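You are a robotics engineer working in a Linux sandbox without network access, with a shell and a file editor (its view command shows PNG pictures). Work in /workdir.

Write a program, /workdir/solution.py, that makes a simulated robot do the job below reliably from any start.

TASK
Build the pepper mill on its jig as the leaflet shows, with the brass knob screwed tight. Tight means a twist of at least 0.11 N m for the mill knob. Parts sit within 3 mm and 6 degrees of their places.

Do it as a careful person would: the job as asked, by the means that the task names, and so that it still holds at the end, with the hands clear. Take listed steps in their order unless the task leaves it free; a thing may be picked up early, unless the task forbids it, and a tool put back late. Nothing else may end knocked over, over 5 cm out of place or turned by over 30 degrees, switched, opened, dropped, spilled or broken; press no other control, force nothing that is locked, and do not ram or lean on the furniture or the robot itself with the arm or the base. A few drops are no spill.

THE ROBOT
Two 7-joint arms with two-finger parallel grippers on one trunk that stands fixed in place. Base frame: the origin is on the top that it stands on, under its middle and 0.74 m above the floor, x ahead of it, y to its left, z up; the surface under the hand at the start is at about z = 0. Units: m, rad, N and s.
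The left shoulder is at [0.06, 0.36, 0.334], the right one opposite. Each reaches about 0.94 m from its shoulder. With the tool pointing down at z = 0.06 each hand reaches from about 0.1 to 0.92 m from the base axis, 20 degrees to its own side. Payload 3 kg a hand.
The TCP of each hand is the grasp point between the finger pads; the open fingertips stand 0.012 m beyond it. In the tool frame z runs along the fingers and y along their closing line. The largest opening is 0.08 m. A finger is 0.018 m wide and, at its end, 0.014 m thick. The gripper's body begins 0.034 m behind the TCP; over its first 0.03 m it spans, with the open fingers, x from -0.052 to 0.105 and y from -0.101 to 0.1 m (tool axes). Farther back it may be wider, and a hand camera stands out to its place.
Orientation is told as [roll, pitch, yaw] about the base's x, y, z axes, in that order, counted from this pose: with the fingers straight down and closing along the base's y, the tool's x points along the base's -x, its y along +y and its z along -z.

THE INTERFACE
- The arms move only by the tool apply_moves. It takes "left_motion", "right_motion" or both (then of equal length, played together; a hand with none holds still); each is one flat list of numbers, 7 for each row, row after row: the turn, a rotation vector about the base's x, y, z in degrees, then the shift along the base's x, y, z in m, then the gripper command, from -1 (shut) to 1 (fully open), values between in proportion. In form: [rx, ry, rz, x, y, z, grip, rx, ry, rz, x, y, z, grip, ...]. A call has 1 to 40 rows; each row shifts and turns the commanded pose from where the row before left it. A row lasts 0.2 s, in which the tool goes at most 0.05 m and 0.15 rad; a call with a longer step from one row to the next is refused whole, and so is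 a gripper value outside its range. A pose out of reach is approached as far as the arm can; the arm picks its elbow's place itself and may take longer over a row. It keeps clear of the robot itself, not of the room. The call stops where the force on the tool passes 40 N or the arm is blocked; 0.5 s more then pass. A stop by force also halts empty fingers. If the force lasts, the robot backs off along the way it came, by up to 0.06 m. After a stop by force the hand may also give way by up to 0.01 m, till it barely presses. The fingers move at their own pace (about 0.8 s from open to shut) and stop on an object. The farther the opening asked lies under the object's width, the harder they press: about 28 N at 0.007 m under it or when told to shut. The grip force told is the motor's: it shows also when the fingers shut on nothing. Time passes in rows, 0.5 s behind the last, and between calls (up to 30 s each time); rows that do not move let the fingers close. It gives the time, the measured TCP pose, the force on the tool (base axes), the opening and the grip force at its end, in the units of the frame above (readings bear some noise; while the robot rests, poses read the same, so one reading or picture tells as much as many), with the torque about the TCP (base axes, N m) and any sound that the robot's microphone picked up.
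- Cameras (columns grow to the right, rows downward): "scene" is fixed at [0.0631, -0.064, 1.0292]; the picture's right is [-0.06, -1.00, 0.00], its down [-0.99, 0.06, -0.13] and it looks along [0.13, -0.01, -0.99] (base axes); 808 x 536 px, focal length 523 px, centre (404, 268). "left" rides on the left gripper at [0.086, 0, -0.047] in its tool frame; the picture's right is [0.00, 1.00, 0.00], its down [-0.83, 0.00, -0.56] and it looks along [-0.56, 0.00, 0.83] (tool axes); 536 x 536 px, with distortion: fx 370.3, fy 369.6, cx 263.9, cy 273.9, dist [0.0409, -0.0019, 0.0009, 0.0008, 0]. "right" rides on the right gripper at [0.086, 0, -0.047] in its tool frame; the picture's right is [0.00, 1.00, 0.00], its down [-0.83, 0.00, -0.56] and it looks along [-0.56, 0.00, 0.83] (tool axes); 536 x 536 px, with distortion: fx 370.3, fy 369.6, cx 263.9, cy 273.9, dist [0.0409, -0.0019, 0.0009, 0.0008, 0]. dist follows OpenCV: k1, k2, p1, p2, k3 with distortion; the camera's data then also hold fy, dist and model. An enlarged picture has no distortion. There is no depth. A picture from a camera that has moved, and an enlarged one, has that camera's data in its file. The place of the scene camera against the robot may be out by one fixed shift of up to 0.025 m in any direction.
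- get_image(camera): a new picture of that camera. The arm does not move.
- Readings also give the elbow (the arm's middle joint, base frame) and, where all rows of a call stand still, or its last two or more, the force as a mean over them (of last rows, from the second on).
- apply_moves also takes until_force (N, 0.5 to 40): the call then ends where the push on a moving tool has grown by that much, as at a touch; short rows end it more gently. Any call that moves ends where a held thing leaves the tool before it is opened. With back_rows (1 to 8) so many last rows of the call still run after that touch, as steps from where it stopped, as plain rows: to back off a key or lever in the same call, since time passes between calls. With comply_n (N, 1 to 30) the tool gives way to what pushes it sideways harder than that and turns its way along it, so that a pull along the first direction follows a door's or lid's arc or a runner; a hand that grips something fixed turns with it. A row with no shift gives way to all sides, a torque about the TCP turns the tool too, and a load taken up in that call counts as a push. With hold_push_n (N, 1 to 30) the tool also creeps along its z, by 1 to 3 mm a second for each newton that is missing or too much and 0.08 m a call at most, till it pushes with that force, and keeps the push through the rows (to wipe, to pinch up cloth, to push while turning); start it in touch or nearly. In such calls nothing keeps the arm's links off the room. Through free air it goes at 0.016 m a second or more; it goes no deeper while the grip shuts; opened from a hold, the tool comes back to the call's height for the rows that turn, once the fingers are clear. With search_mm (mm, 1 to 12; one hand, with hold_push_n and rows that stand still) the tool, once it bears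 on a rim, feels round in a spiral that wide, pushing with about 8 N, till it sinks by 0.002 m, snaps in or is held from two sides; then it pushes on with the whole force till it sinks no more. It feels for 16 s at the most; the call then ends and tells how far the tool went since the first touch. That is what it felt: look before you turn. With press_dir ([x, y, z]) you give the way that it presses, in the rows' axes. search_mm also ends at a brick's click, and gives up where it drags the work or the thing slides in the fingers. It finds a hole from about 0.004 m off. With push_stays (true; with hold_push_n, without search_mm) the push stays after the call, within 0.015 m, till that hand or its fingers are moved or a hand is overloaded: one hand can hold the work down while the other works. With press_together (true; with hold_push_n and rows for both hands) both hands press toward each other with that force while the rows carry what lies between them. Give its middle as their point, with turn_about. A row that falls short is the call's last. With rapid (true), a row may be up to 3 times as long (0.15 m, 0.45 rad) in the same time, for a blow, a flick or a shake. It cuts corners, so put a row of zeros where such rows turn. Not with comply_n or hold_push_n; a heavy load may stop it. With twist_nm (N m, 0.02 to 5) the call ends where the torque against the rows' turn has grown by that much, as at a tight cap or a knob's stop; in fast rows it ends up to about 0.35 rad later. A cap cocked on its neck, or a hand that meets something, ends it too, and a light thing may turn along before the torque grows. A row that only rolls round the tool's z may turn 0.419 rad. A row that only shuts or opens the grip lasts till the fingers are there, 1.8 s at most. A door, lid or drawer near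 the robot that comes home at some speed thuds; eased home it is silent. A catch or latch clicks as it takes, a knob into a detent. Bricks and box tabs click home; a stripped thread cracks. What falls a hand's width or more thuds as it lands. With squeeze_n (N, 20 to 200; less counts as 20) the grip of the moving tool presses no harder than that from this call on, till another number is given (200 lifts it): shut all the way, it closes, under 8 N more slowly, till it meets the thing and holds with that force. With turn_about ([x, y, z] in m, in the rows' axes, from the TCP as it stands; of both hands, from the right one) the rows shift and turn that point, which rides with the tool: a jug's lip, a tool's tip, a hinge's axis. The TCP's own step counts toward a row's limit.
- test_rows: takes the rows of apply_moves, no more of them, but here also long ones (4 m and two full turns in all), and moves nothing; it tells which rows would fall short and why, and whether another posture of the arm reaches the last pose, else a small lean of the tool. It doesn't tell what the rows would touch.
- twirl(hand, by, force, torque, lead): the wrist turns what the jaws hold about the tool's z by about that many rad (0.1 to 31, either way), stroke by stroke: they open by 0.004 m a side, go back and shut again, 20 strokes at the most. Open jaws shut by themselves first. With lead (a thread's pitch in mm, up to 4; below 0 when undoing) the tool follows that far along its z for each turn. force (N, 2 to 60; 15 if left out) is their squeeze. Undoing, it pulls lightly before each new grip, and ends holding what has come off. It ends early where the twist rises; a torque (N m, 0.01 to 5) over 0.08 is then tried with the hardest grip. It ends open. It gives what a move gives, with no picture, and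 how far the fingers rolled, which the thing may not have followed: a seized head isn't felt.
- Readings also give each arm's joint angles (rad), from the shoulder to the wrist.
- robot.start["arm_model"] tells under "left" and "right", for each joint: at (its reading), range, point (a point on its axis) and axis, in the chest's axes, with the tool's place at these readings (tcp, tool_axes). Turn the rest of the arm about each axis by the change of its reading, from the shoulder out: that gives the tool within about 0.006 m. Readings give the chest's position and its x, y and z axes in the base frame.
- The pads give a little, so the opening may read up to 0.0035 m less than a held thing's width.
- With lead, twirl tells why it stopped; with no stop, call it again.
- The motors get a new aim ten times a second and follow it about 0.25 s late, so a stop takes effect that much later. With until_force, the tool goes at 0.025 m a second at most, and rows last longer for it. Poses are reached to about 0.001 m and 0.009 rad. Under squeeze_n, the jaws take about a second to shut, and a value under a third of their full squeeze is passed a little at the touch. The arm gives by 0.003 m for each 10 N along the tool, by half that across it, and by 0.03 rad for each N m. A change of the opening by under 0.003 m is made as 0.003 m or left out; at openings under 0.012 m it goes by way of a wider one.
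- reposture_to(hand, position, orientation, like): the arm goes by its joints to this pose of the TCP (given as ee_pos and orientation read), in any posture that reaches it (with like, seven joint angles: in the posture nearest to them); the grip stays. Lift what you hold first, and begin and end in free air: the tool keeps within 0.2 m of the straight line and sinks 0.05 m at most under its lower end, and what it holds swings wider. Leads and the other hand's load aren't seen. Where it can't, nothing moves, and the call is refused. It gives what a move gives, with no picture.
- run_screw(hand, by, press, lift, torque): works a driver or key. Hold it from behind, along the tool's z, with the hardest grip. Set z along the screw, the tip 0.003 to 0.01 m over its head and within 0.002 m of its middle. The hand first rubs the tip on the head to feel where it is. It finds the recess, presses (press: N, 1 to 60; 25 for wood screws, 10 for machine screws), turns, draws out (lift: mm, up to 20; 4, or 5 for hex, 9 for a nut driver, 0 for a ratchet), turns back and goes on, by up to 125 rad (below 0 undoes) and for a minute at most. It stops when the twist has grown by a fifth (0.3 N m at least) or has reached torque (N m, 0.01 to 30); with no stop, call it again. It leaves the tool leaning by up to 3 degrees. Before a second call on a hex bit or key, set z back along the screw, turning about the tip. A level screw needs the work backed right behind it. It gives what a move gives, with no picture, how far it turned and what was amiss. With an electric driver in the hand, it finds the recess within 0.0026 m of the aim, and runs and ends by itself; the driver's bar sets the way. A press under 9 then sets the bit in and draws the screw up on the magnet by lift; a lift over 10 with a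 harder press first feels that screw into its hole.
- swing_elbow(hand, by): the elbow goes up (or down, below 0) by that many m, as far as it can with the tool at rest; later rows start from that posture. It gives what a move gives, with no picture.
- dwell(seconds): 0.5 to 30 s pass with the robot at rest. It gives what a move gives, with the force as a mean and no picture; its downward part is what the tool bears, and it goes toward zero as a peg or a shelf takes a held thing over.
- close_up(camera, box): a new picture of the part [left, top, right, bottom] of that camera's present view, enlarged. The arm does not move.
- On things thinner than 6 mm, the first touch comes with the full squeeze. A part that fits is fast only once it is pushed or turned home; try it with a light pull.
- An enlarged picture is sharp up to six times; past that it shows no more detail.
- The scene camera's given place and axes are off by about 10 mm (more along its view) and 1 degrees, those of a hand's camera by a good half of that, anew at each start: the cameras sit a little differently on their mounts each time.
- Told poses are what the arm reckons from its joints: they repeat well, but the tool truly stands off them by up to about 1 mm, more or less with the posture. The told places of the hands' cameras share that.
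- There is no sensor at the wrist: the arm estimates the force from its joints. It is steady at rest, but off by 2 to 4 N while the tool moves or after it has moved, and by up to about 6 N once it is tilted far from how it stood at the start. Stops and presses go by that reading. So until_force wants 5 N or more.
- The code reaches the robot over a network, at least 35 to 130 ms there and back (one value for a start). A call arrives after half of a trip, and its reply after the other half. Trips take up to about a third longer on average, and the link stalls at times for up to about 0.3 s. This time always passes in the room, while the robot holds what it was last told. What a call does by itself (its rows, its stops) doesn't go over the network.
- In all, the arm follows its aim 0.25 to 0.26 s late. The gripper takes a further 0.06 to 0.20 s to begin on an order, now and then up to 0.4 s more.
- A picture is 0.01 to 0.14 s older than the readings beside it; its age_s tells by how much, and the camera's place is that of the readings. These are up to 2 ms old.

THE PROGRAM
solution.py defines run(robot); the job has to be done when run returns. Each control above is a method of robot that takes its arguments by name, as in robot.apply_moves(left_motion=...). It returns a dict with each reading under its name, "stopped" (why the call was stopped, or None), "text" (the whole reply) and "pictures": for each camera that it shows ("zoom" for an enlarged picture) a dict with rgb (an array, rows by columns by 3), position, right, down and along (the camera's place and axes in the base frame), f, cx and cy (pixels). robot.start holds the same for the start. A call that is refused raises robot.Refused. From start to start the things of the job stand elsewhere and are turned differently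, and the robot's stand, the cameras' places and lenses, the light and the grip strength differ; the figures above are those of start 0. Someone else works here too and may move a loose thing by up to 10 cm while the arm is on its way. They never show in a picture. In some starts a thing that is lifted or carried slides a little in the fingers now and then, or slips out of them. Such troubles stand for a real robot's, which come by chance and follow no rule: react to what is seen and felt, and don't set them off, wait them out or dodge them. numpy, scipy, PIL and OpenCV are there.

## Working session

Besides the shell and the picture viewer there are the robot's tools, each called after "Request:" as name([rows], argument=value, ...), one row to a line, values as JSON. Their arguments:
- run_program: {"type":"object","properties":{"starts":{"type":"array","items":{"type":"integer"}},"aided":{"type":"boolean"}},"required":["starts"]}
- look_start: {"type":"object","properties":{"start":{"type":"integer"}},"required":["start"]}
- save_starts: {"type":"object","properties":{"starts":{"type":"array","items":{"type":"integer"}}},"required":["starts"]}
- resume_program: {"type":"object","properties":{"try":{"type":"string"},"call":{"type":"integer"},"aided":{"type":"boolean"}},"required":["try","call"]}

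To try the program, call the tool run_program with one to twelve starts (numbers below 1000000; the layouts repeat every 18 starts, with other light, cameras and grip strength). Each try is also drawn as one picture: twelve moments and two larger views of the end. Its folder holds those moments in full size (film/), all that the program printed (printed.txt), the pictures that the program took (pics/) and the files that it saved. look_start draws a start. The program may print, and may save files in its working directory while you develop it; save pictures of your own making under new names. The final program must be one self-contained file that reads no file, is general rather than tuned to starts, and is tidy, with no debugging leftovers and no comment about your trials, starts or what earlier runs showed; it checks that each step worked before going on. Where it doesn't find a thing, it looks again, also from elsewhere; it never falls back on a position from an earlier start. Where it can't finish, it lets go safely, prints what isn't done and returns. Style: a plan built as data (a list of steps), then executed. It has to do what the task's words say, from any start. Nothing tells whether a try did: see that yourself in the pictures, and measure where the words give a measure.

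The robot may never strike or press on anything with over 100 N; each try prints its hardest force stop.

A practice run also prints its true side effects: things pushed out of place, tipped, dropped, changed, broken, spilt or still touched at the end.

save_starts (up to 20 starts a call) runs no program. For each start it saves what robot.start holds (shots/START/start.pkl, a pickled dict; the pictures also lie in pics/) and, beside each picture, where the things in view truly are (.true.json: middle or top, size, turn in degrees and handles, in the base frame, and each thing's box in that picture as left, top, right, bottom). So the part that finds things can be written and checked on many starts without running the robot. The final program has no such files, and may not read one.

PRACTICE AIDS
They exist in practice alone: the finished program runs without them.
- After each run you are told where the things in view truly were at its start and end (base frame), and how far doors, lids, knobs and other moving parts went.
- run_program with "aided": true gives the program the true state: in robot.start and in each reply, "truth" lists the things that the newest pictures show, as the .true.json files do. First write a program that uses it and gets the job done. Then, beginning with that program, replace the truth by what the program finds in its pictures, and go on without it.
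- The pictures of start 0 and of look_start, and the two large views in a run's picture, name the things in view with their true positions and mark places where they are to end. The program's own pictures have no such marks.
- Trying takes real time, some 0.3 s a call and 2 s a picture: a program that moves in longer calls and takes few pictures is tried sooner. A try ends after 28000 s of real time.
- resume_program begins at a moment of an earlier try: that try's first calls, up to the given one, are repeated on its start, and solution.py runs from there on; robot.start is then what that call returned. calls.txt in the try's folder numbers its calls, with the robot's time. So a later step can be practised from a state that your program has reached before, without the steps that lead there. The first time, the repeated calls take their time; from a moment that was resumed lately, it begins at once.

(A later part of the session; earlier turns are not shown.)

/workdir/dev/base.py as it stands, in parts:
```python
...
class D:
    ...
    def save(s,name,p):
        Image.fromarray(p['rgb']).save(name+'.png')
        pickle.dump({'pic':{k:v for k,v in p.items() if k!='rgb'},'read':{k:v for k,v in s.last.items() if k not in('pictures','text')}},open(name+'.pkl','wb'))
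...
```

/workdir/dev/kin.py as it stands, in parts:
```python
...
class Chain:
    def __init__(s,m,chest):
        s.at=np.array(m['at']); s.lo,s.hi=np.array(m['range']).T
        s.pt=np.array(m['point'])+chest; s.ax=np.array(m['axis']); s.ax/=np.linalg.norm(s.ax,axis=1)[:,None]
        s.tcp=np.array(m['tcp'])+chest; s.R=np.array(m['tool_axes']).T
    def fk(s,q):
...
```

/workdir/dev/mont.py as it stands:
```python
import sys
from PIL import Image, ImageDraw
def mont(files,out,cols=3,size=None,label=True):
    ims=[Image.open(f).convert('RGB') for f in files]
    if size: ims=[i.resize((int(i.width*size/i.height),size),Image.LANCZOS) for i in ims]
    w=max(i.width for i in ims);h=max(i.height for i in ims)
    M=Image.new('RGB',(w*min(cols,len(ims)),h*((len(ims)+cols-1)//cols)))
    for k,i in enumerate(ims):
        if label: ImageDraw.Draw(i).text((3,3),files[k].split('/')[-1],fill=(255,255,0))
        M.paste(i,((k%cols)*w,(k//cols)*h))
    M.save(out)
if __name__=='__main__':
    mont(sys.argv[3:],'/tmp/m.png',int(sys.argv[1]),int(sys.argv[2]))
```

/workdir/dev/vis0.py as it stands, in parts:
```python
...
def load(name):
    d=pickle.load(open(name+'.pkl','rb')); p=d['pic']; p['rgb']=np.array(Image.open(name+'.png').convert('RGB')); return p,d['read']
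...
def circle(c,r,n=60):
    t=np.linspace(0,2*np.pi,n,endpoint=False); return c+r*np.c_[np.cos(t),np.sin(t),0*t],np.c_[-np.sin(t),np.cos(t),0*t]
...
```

Request:
run_program(starts=[10], aided=true)

```text
start 10: the program ran to its end; ended at 49 s after 26 calls; force stops 0; side effects: none; picture: runs/008_start10/film.png
truly, at the start (base frame, m): mill shaft middle [0.42, 0.11, 0.086], turned -90.0 degrees; grinding cone middle [0.165, 0.188, 0.009], turned -121.0 degrees; grinding ring middle [0.357, -0.339, 0.009], turned -148.0 degrees; guide bush middle [0.226, -0.153, 0.005], turned 68.0 degrees; mill foot middle [0.354, -0.025, 0.03], turned 93.0 degrees; mill body middle [0.464, -0.265, 0.03], turned 135.0 degrees; mill head middle [0.368, -0.536, 0.019], turned 120.0 degrees; drive plate middle [0.352, 0.181, 0.004], turned 161.0 degrees; mill knob middle [0.155, -0.465, 0.01], turned 119.0 degrees; mill leaflet middle [0.629, -0.18, 0.133], turned -90.0 degrees
truly, at the end (base frame, m): mill shaft middle [0.42, 0.11, 0.086], turned -90.0 degrees; grinding cone middle [0.165, 0.188, 0.009], turned -121.0 degrees; grinding ring middle [0.357, -0.339, 0.009], turned -148.0 degrees; spring middle [0.206, -0.193, 0.007], turned 1.0 degrees; guide bush middle [0.226, -0.153, 0.005], turned 68.0 degrees; mill foot middle [0.354, -0.025, 0.03], turned 93.0 degrees; mill body middle [0.464, -0.265, 0.03], turned 135.0 degrees; mill head middle [0.368, -0.536, 0.019], turned 120.0 degrees; drive plate middle [0.352, 0.181, 0.004], turned 161.0 degrees; mill knob middle [0.155, -0.465, 0.01], turned 119.0 degrees
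.001 -0.001 -0.     0.001] [0.3995, 0.4003, 0.4497] None 2.5000000000000004 ['t: 4.4']
right [ 0.237 -0.344  0.447  2.223  0.155  1.235  0.61 ] [ 0.014  0.002 -0.014  0.002 -0.003 -0.003 -0.003] [0.4008, -0.0511, 0.3996] None 2.3999999999999995 ['t: 6.8']
right [ 0.237 -0.344  0.447  2.223  0.155  1.235  0.61 ] [ 0.016  0.    -0.012  0.002 -0.003 -0.003 -0.001] [0.3998, -0.0498, 0.3996] None 1.5 ['t: 12.1']
right [ 0.491 -0.316  0.223  2.225  0.073  1.226 -0.892] [-0.018  0.     0.018 -0.001  0.004  0.003 -0.005] [0.4001, -0.0499, 0.3996] None 3.3000000000000007 ['t: 15.4']
right [-0.068 -0.417  0.706  2.217  0.28   1.262  2.077] [-0.014 -0.005  0.01  -0.     0.008  0.002 -0.007] [0.4, -0.05, 0.4004] None 4.999999999999998 ['t: 20.4']
left [-0.042 -0.691 -0.056  2.404 -0.036  1.428 -0.08 ] [-0.     0.002 -0.    -0.001  0.001  0.001  0.005] [0.4, 0.4, 0.4501] None 3.3000000000000007 ['t: 23.7']
right [ 2.434  0.912 -2.07   2.164  0.768  1.542  0.109] [-0.006  0.008  0.002 -0.002  0.003  0.006 -0.006] [0.3999, -0.0501, 0.3999] None 5.699999999999999 ['t: 29.4']
right [-0.674 -0.867  1.066  2.169  0.732  1.51   0.137] [ 0.039  0.054 -0.007  0.004 -0.044 -0.033  0.036] [0.3998, -0.0499, 0.3993] None 6.200000000000003 ['t: 35.6']
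right [ 0.679 -0.308  0.054  2.226  0.018  1.224 -2.075] [-0.007  0.001  0.007 -0.002  0.003  0.003  0.   ] [0.4001, -0.0498, 0.4] None 3.799999999999997 ['t: 39.4']
right [ 0.724 -0.585  0.033  2.714  0.554  0.344 -0.702] [ 0.004 -0.001 -0.002  0.003 -0.004 -0.009  0.007] [0.3999, -0.0501, 0.3998] None 2.6000000000000014 ['t: 42.0']
[0.3999, -0.0499, 0.3998] [-0.005, -0.733, 1.0]
right [ 0.092 -0.504  0.135  2.042  0.165  2.026  0.237] [ 0.014 -0.002 -0.011  0.002 -0.004 -0.003  0.006] [0.3398, -0.2506, 0.5202] None 3.0999999999999943 ['t: 46.3']
left [ 0.092 -0.504  0.135  2.042  0.165  2.026  0.237] [ 0.004  0.    -0.004  0.002 -0.001 -0.001  0.   ] [0.3398, 0.2502, 0.5198] None 1.6000000000000014 ['t: 47.9']
1.02 times; it has an f, cx and cy of its own
{'position': array([0.282, 0.25 , 0.599]), 'right': array([ 0.   ,  1.   , -0.001]), 'down': array([0.987, 0.   , 0.162]), 'along': array([ 0.162, -0.001, -0.987]), 'f': 377.0, 'cx': 264.4, 'cy': 274.1, 'age_s': 0.102}
1.02 times; it has an f, cx and cy of its own
{'position': array([ 0.282, -0.25 ,  0.599]), 'right': array([-0.001,  1.   , -0.001]), 'down': array([0.987, 0.001, 0.163]), 'along': array([ 0.163, -0.001, -0.987]), 'f': 377.0, 'cx': 264.4, 'cy': 274.1, 'age_s': 0.098}
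```

```bash
cd /workdir/runs/008_start10; cut -c1-260 printed.txt | head -12;  python3 ../../dev/mont.py 3 500 hand0.png hand1.png handz.png pole.png left_z.png right_z.png
```

```text
left [-0.042 -0.691 -0.056  2.404 -0.036  1.428 -0.08 ] [ 0.002 -0.002 -0.002  0.001 -0.001 -0.     0.001] [0.3995, 0.4003, 0.4497] None 2.5000000000000004 ['t: 4.4']
right [ 0.237 -0.344  0.447  2.223  0.155  1.235  0.61 ] [ 0.014  0.002 -0.014  0.002 -0.003 -0.003 -0.003] [0.4008, -0.0511, 0.3996] None 2.3999999999999995 ['t: 6.8']
right [ 0.237 -0.344  0.447  2.223  0.155  1.235  0.61 ] [ 0.016  0.    -0.012  0.002 -0.003 -0.003 -0.001] [0.3998, -0.0498, 0.3996] None 1.5 ['t: 12.1']
right [ 0.491 -0.316  0.223  2.225  0.073  1.226 -0.892] [-0.018  0.     0.018 -0.001  0.004  0.003 -0.005] [0.4001, -0.0499, 0.3996] None 3.3000000000000007 ['t: 15.4']
right [-0.068 -0.417  0.706  2.217  0.28   1.262  2.077] [-0.014 -0.005  0.01  -0.     0.008  0.002 -0.007] [0.4, -0.05, 0.4004] None 4.999999999999998 ['t: 20.4']
left [-0.042 -0.691 -0.056  2.404 -0.036  1.428 -0.08 ] [-0.     0.002 -0.    -0.001  0.001  0.001  0.005] [0.4, 0.4, 0.4501] None 3.3000000000000007 ['t: 23.7']
right [ 2.434  0.912 -2.07   2.164  0.768  1.542  0.109] [-0.006  0.008  0.002 -0.002  0.003  0.006 -0.006] [0.3999, -0.0501, 0.3999] None 5.699999999999999 ['t: 29.4']
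right [-0.674 -0.867  1.066  2.169  0.732  1.51   0.137] [ 0.039  0.054 -0.007  0.004 -0.044 -0.033  0.036] [0.3998, -0.0499, 0.3993] None 6.200000000000003 ['t: 35.6']
right [ 0.679 -0.308  0.054  2.226  0.018  1.224 -2.075] [-0.007  0.001  0.007 -0.002  0.003  0.003  0.   ] [0.4001, -0.0498, 0.4] None 3.799999999999997 ['t: 39.4']
right [ 0.724 -0.585  0.033  2.714  0.554  0.344 -0.702] [ 0.004 -0.001 -0.002  0.003 -0.004 -0.009  0.007] [0.3999, -0.0501, 0.3998] None 2.6000000000000014 ['t: 42.0']
[0.3999, -0.0499, 0.3998] [-0.005, -0.733, 1.0]
right [ 0.092 -0.504  0.135  2.042  0.165  2.026  0.237] [ 0.014 -0.002 -0.011  0.002 -0.004 -0.003  0.006] [0.3398, -0.2506, 0.5202] None 3.0999999999999943 ['t: 46.3']
```

View /tmp/m.png

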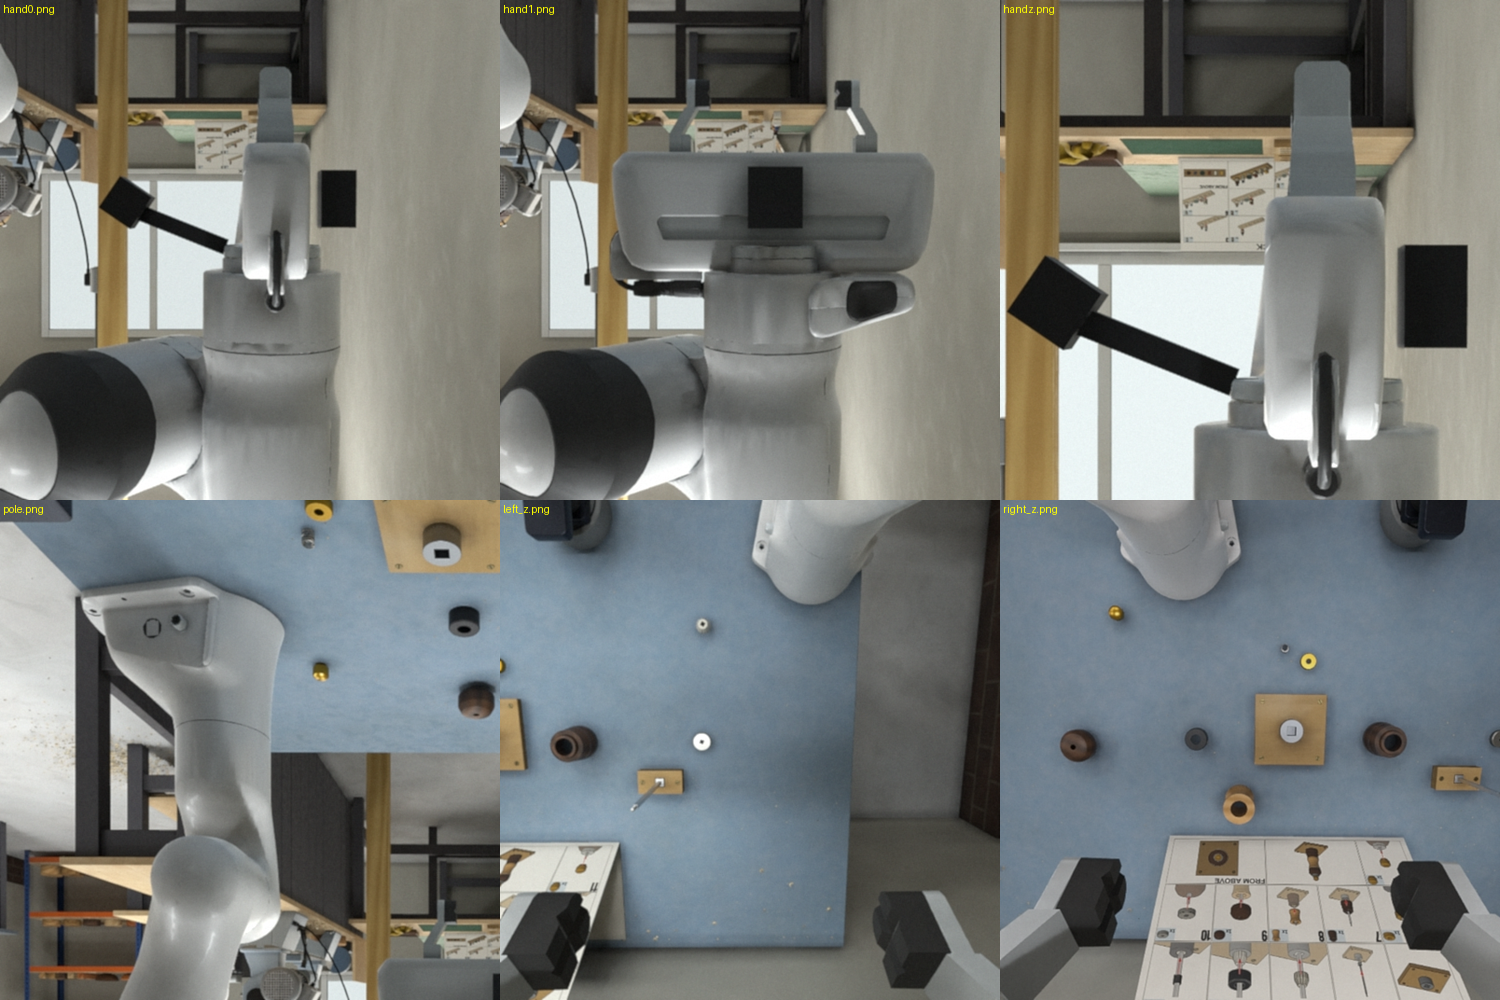

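```bash
mkdir -p /workdir/src; cd /workdir/src; cat > 10_head.py <<'E'
"""Builds the pepper mill on its jig, in the order of the leaflet.

The hand cameras are calibrated on the jig and find the parts by fitting their
shapes to the pictures. Every path is simulated against a model of the table
before it is driven. PLAN, at the end of the file, lists the steps.
Lengths are in m, angles in rad, forces in N.
"""
import itertools
from dataclasses import dataclass, field

import cv2
import numpy as np
from scipy.optimize import least_squares
from scipy.spatial.transform import Rotation

UP = np.array([0.0, 0.0, 1.0])
FINGERS_DOWN = np.diag([-1.0, 1.0, -1.0])
QUARTER = np.pi / 2


class Trouble(Exception):
    """A step has gone wrong in a way that another attempt may mend."""


class Unfinished(Exception):
    """The job can't be finished."""


# ---------------------------------------------------------------- geometry

def norm(v):
    return np.linalg.norm(v, axis=-1)


def unit(v):
    return v / np.maximum(norm(v), 1e-12)[..., None]


def turn(rotvec):
    """The matrix of a rotation vector, or the matrices of several."""
    return Rotation.from_rotvec(rotvec).as_matrix()


def turn_between(start, end):
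    """The rotation vector that takes one set of axes to another."""
    return Rotation.from_matrix(end @ np.swapaxes(start, -1, -2)).as_rotvec()


def about_z(angle):
    return turn(np.multiply.outer(angle, UP))


def tool_axes(yaw, lean=0.0):
    """Axes of a hand that points down; a positive lean raises its camera."""
    return about_z(yaw) @ turn(np.multiply.outer(lean, [0.0, 1.0, 0.0])) @ FINGERS_DOWN


def heading(v):
    return np.arctan2(v[..., 1], v[..., 0])


def wrap(angle, period=2 * np.pi):
    return (angle + period / 2) % period - period / 2


def nearest_rotation(matrix):
    u, _, vt = np.linalg.svd(matrix)
    return u @ vt


def righting(axis):
    """The shortest rotation that brings an axis to point up."""
    side = np.cross(axis, UP)
    if norm(side) < 1e-9:
        return np.eye(3) if axis[2] > 0 else turn([np.pi, 0.0, 0.0])
    return turn(unit(side) * np.arctan2(norm(side), axis[2]))


@dataclass
class Pose:
    """An origin and three axes, which are the columns of R."""
    p: np.ndarray
    R: np.ndarray = field(default_factory=lambda: np.eye(3))

    def __matmul__(self, other):
        return Pose(self.p + self.R @ other.p, self.R @ other.R)

    def inverse(self):
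        return Pose(-self.R.T @ self.p, self.R.T)

    def out(self, points):
        return points @ self.R.T + self.p

    def into(self, points):
        return (points - self.p) @ self.R

    def shifted(self, by):
        return Pose(self.p + by, self.R)

    def raised(self, by):
        return self.shifted(by * UP)

    @property
    def axis(self):
        return self.R[:, 2]

    @property
    def tilt(self):
        return np.arccos(np.clip(self.R[2, 2], -1, 1))

    @property
    def yaw(self):
        return heading((righting(self.axis) @ self.R)[:, 0])


E
cat > 40_kin.py <<'E'
# ------------------------------------------------- the robot and its room

# Balls that cover the arm: link, place from the shoulder with all joints at
# zero, radius.
ARM_BALLS = np.array([
    (0, 0.0, 0.0, -0.27, 0.08), (0, -0.07, 0.0, -0.27, 0.09), (0, 0.0, 0.0, -0.17, 0.065),
    (1, 0.0, 0.0, -0.08, 0.075), (1, 0.0, 0.06, 0.0, 0.07), (1, 0.0, -0.06, 0.0, 0.07),
    (2, 0.0, 0.0, 0.1, 0.07), (3, 0.0, 0.0, 0.19, 0.062), (3, 0.02, 0.0, 0.26, 0.065),
    (3, 0.0825, 0.05, 0.316, 0.06), (3, 0.0825, -0.05, 0.316, 0.06),
    (4, 0.03, 0.0, 0.38, 0.068), (5, 0.0, 0.0, 0.45, 0.06), (5, 0.0, 0.02, 0.52, 0.06),
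    (5, 0.0, 0.075, 0.6, 0.042), (5, 0.0, 0.075, 0.7, 0.056), (6, 0.0, 0.0, 0.7, 0.056),
    (6, -0.045, 0.0, 0.7, 0.054), (6, -0.088, 0.0, 0.665, 0.05), (6, -0.088, 0.0, 0.725, 0.05)])
TRUNK_BALLS, FOREARM_FROM = slice(0, 7), 14

# Balls that cover the wrist, the gripper's body and its camera, in tool axes.
HAND_BALLS = np.array(
    [(0.0, 0.0, -0.14, 0.052), (-0.012, -0.064, -0.13, 0.028), (0.0, 0.085, -0.11, 0.02),
     (0.093, 0.0, -0.068, 0.025), (0.065, 0.0, -0.086, 0.008), (0.045, 0.0, -0.094, 0.008)]
    + [(0.0, y, -0.08, 0.026) for y in np.linspace(-0.08, 0.08, 7)]
    + [(x, y, -0.047, 0.011) for x in (-0.01, 0.01) for y in np.linspace(-0.093, 0.093, 13)]
    + [(-0.044, y, z, 0.009) for y in (-0.011, 0.011) for z in (-0.056, -0.079)])

POLE = [(0.0, 0.0, 0.03, 1.1), (0.0, 0.0, 0.06, 0.115), (0.04, 0.0, 0.045, 0.115)]
LEAFLET_HALF_WIDTH, LEAFLET_HEIGHT, LEAFLET_RUN, LEAFLET_DEPTH = 0.21, 0.265, 0.135, 0.2


def finger_balls(gap):
    """Balls that cover the fingers at an opening, in tool axes."""
    return np.array([(x, side * (gap / 2 + y), z, r) for side in (-1, 1) for x, y, z, r in
                     ((-0.003, 0.007, 0.001, 0.008), (0.003, 0.007, 0.001, 0.008),
                      (0.0, 0.012, -0.012, 0.011), (0.0, 0.02, -0.028, 0.012))])


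@dataclass
class Room:
    """What a moving arm has to keep clear of."""
    posts: list            # x, y, radius and top of upright cylinders
    blocks: list           # pose, half lengths and top of boxes on the table
    leaflet: Pose          # the middle of its front edge, with x to its back
    other_arm: np.ndarray  # balls

    def distance(self, points):
        posts = np.array(self.posts)
        across = norm(points[..., None, :2] - posts[:, :2]) - posts[:, 2]
        nearest = self.outside(across, points[..., 2:] - posts[:, 3]).min(-1)
        for pose, half, top in self.blocks:
            beside = np.abs(pose.into(points)[..., :2]) - half
            across = self.outside(beside[..., 0], beside[..., 1])
            nearest = np.minimum(nearest, self.outside(across, points[..., 2] - top))
        x, y, z = np.moveaxis(self.leaflet.into(points), -1, 0)
        front = (z * LEAFLET_RUN - x * LEAFLET_HEIGHT) / np.hypot(LEAFLET_RUN, LEAFLET_HEIGHT)
        section = np.maximum(np.maximum(front, x - LEAFLET_DEPTH), z - LEAFLET_HEIGHT)
        return np.minimum(nearest, self.outside(section, np.abs(y) - LEAFLET_HALF_WIDTH) - 0.006)

    @staticmethod
    def outside(a, b):
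        return np.hypot(np.maximum(a, 0), np.maximum(b, 0)) + np.minimum(np.maximum(a, b), 0)


class Chain:
    """Kinematics of one arm; q holds one posture in each row."""

    def __init__(self, model, chest):
        self.low, self.high = np.array(model["range"]).T + [[0.01], [-0.01]]
        self.points = chest.out(np.array(model["point"]))
        self.axes = unit(np.array(model["axis"]) @ chest.R.T)
        self.tool = chest @ Pose(np.array(model["tcp"]), np.array(model["tool_axes"]).T)
        links = self.links(-np.array([model["at"]]))
        p, R = self.tcp(links)
        self.points, self.axes = (v[0] for v in self.joints(links))
        self.tool = Pose(p[0], nearest_rotation(R[0]))
        self.shoulder = self.points[0]

    def links(self, q):
        """How each link is turned and shifted from where it is at zero."""
        R, p = np.tile(np.eye(3), (len(q), 8, 1, 1)), np.zeros((len(q), 8, 3))
        for j, (point, axis) in enumerate(zip(self.points, self.axes)):
            k = np.cross(np.eye(3), axis)
            angle = q[:, j, None, None]
            R[:, j + 1] = R[:, j] @ (np.eye(3) + np.sin(angle) * k + (1 - np.cos(angle)) * (k @ k))
            p[:, j + 1] = p[:, j] + (R[:, j] - R[:, j + 1]) @ point
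        return R, p

    def joints(self, links):
        R, p = links[0][:, :7], links[1][:, :7]
        return np.einsum("njab,jb->nja", R, self.points) + p, np.einsum("njab,jb->nja", R, self.axes)

    def tcp(self, links):
        return links[0][:, 7] @ self.tool.p + links[1][:, 7], links[0][:, 7] @ self.tool.R

    def pose(self, q):
        p, R = self.tcp(self.links(q[None]))
        return Pose(p[0], R[0])

    def balls(self, q, carried):
        """Centres and radii of the arm's balls, then of those in tool axes."""
        links = self.links(q)
        link = ARM_BALLS[:, 0].astype(int)
        arm = np.einsum("nsab,sb->nsa", links[0][:, link], ARM_BALLS[:, 1:4] + self.shoulder)
        p, R = self.tcp(links)
        hand = carried[:, :3] @ np.swapaxes(R, 1, 2) + p[:, None]
        return np.hstack([arm + links[1][:, link], hand]), np.r_[ARM_BALLS[:, 4], carried[:, 3]]

    def step(self, q, p, R, centring=0.0):
        """The smallest change of the joints toward a pose, and what was missing before it."""
        links = self.links(q)
        at, axes_now = self.tcp(links)
        points, axes = self.joints(links)
        error = np.hstack([p - at, turn_between(axes_now, R)])
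        jacobian = np.swapaxes(np.dstack([np.cross(axes, at[:, None] - points), axes]), 1, 2)
        place = (2 * q - self.low - self.high) / (self.high - self.low)
        drift = -centring * place ** 5
        free = np.ones_like(q)
        for _ in range(2):
            j = jacobian * free[:, None]
            rest = error[..., None] - j @ drift[..., None]
            solved = np.linalg.solve(j @ np.swapaxes(j, 1, 2) + 1e-4 * np.eye(6), rest)
            change = (np.swapaxes(j, 1, 2) @ solved)[..., 0] + drift * free
            free = free * ~((np.abs(place) > 0.999) & (change * place > 0))
        change *= np.minimum(1, 0.35 / np.maximum(np.abs(change).max(1, keepdims=True), 1e-9))
        return np.clip(q + change, self.low, self.high), norm(error[:, :3]) + 0.1 * norm(error[:, 3:])

    def postures(self, p, R):
        """Postures that reach the poses, and for each the index of its pose."""
        sign = np.sign(self.axes[0, 2])
        seeds = np.array([(sign * swing, bend, -sign * 1.15 * swing, 2.3, sign * wrist, 1.0, 0.0)
                          for swing, bend, wrist in ((0, 0.2, 0), (1, 0.7, 0.8), (-1, 0.7, -0.8),
                                                     (1.3, -0.9, -1.5), (-1.3, -0.9, 1.5))])
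        index = np.repeat(np.arange(len(p)), 2 * len(seeds))
        q = np.tile(np.repeat(seeds, 2, axis=0), (len(p), 1))
        p, R = p[index], R[index]
        q[:, 0] += sign * heading(p - self.shoulder)
        roll = turn_between(self.tcp(self.links(q))[1], R)
        q[:, 6] = np.einsum("na,na->n", roll, self.joints(self.links(q))[1][:, 6])
        q[1::2, 6] -= np.sign(q[1::2, 6]) * 2 * np.pi
        usable = (q[:, 6] > self.low[6] - 1) & (q[:, 6] < self.high[6] + 1)
        q, p, R, index = np.clip(q, self.low, self.high)[usable], p[usable], R[usable], index[usable]
        for centring in [0.15] * 24 + [0.0] * 5:
            q, missing = self.step(q, p, R, centring)
        return q[missing < 5e-4], index[missing < 5e-4]

    def strain(self, q):
        """Grows as a posture nears the joints' ends, stretches out or drops its elbow."""
        room = np.minimum(q - self.low, self.high - q)
        elbow = self.joints(self.links(q))[0][:, 3]
        return ((np.maximum(1 - room / [0.4, 0.4, 0.4, 0.2, 0.4, 0.3, 0.4], 0) ** 2).sum(1)
                + 2 * np.maximum(1.1 - q[:, 3], 0) + 4 * np.maximum(0.56 - elbow[:, 2], 0))

    def clearance(self, q, room, carried):
        """The least room around the arm and what it carries, less a margin for the arm."""
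        centres, radii = self.balls(q, np.vstack([HAND_BALLS, carried]))
        arm, fixed = len(ARM_BALLS), len(ARM_BALLS) + len(HAND_BALLS)
        gaps = room.distance(centres) - radii
        gaps[:, :fixed] = np.minimum(gaps[:, :fixed], centres[:, :fixed, 2] - radii[:fixed])
        gaps[:, :arm + 3] -= 0.008
        least = gaps[:, TRUNK_BALLS.stop:].min(1)
        for balls, reach, first, margin in (
                (centres[:, TRUNK_BALLS], radii[TRUNK_BALLS], FOREARM_FROM, 0.005),
                (room.other_arm[None, :, :3], room.other_arm[:, 3], TRUNK_BALLS.stop, 0.025)):
            near = centres[:, first:]
            squares = ((near ** 2).sum(2)[..., None] + (balls ** 2).sum(2)[:, None]
                       - 2 * near @ np.swapaxes(balls, 1, 2))
            apart = np.sqrt(np.maximum(squares, 0)) - reach - radii[first:, None]
            least = np.minimum(least, apart.min((1, 2)) - margin)
        return least

    def follow(self, q, legs, room, carried):
        """Simulates straight legs (p, R) from each posture.

        Gives the last postures, the least clearance (negative where a leg is
        out of reach) and the greatest strain on the way.
        """
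        least, strain = np.full(len(q), np.inf), self.strain(q)
        for p, R in legs:
            p0, R0 = self.tcp(self.links(q))
            shift, rotvec = p - p0, turn_between(R0, R)
            count = int(max(norm(shift).max() / 0.025, norm(rotvec).max() / 0.15)) + 1
            for share in np.arange(1, count + 1) / count:
                before = q
                for _ in range(3):
                    q, missing = self.step(q, p0 + share * shift, turn(share * rotvec) @ R0)
                lost = (missing > 0.001) | (np.abs(q - before).max(1) > 0.45)
                least = np.minimum(least, np.where(lost, -1.0, self.clearance(q, room, carried)))
                strain = np.maximum(strain, self.strain(q))
        return q, least, strain


E
cd /workdir/dev; cat > a4.py <<'E'
exec(open('../src/10_head.py').read()+open('../src/40_kin.py').read())
import pickle,time
from PIL import Image
np.set_printoptions(precision=3,suppress=True,linewidth=150)
ims=[]
for s in (6,16):
    st=pickle.load(open(f'../shots/{s}/start.pkl','rb')); c=st['pictures']['scene']; im=c['rgb'].copy(); A=np.array([c['right'],c['down'],c['along']])
    def draw(p,r,col):
        v=A@(p-c['position'])
        if v[2]>.1: cv2.circle(im,(int(c['cx']+c['f']*v[0]/v[2]),int(c['cy']+c['f']*v[1]/v[2])),int(c['f']*r/v[2]),col,1)
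    for h in('left','right'):
        C=Chain(st['arm_model'][h],Pose(np.array(st['chest position']),np.array(st['chest axes']).T))
        q=np.array([st[h+'_joint angles']]); P,r=C.balls(q,np.vstack([HAND_BALLS,finger_balls(.08)]))
        for p,rr in zip(P[0],r): draw(p,rr,(255,0,0))
    for x,y,r,t in POLE:
        for z in np.arange(0,t+.01,.0575): draw(np.array([x,y,z]),r,(0,255,0)) if z<.5 else 0
    ims.append(im)
Image.fromarray(np.hstack(ims)).save('/tmp/m.png')
yaw=np.arange(24)*np.pi/12
for p in([.4,0,.01],[.155,-.465,.01],[.24,-.537,.05],[.101,.247,.01]):
  for lean in(0,.73):
    t=time.time(); q,i=C.postures(np.tile(p,(24,1)),tool_axes(yaw,lean+0*yaw)); print(p,lean,len(q),len(set(i)),time.time()-t,np.sort(C.strain(q))[:3])
E
python3 a4.py
```

```text
[0.4, 0, 0.01] 0 129 24 0.03583264350891113 [0. 0. 0.]
[0.4, 0, 0.01] 0.73 116 24 0.034783363342285156 [0.    0.004 0.03 ]
[0.155, -0.465, 0.01] 0 95 24 0.03690004348754883 [0.592 0.626 0.641]
[0.155, -0.465, 0.01] 0.73 89 21 0.0358281135559082 [0.068 0.08  0.104]
[0.24, -0.537, 0.05] 0 127 24 0.03744244575500488 [0.031 0.042 0.504]
[0.24, -0.537, 0.05] 0.73 105 22 0.03454232215881348 [0. 0. 0.]
[0.101, 0.247, 0.01] 0 104 24 0.034646034240722656 [0.164 0.164 0.164]
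[0.101, 0.247, 0.01] 0.73 108 24 0.033850669860839844 [0.172 0.185 0.193]
```

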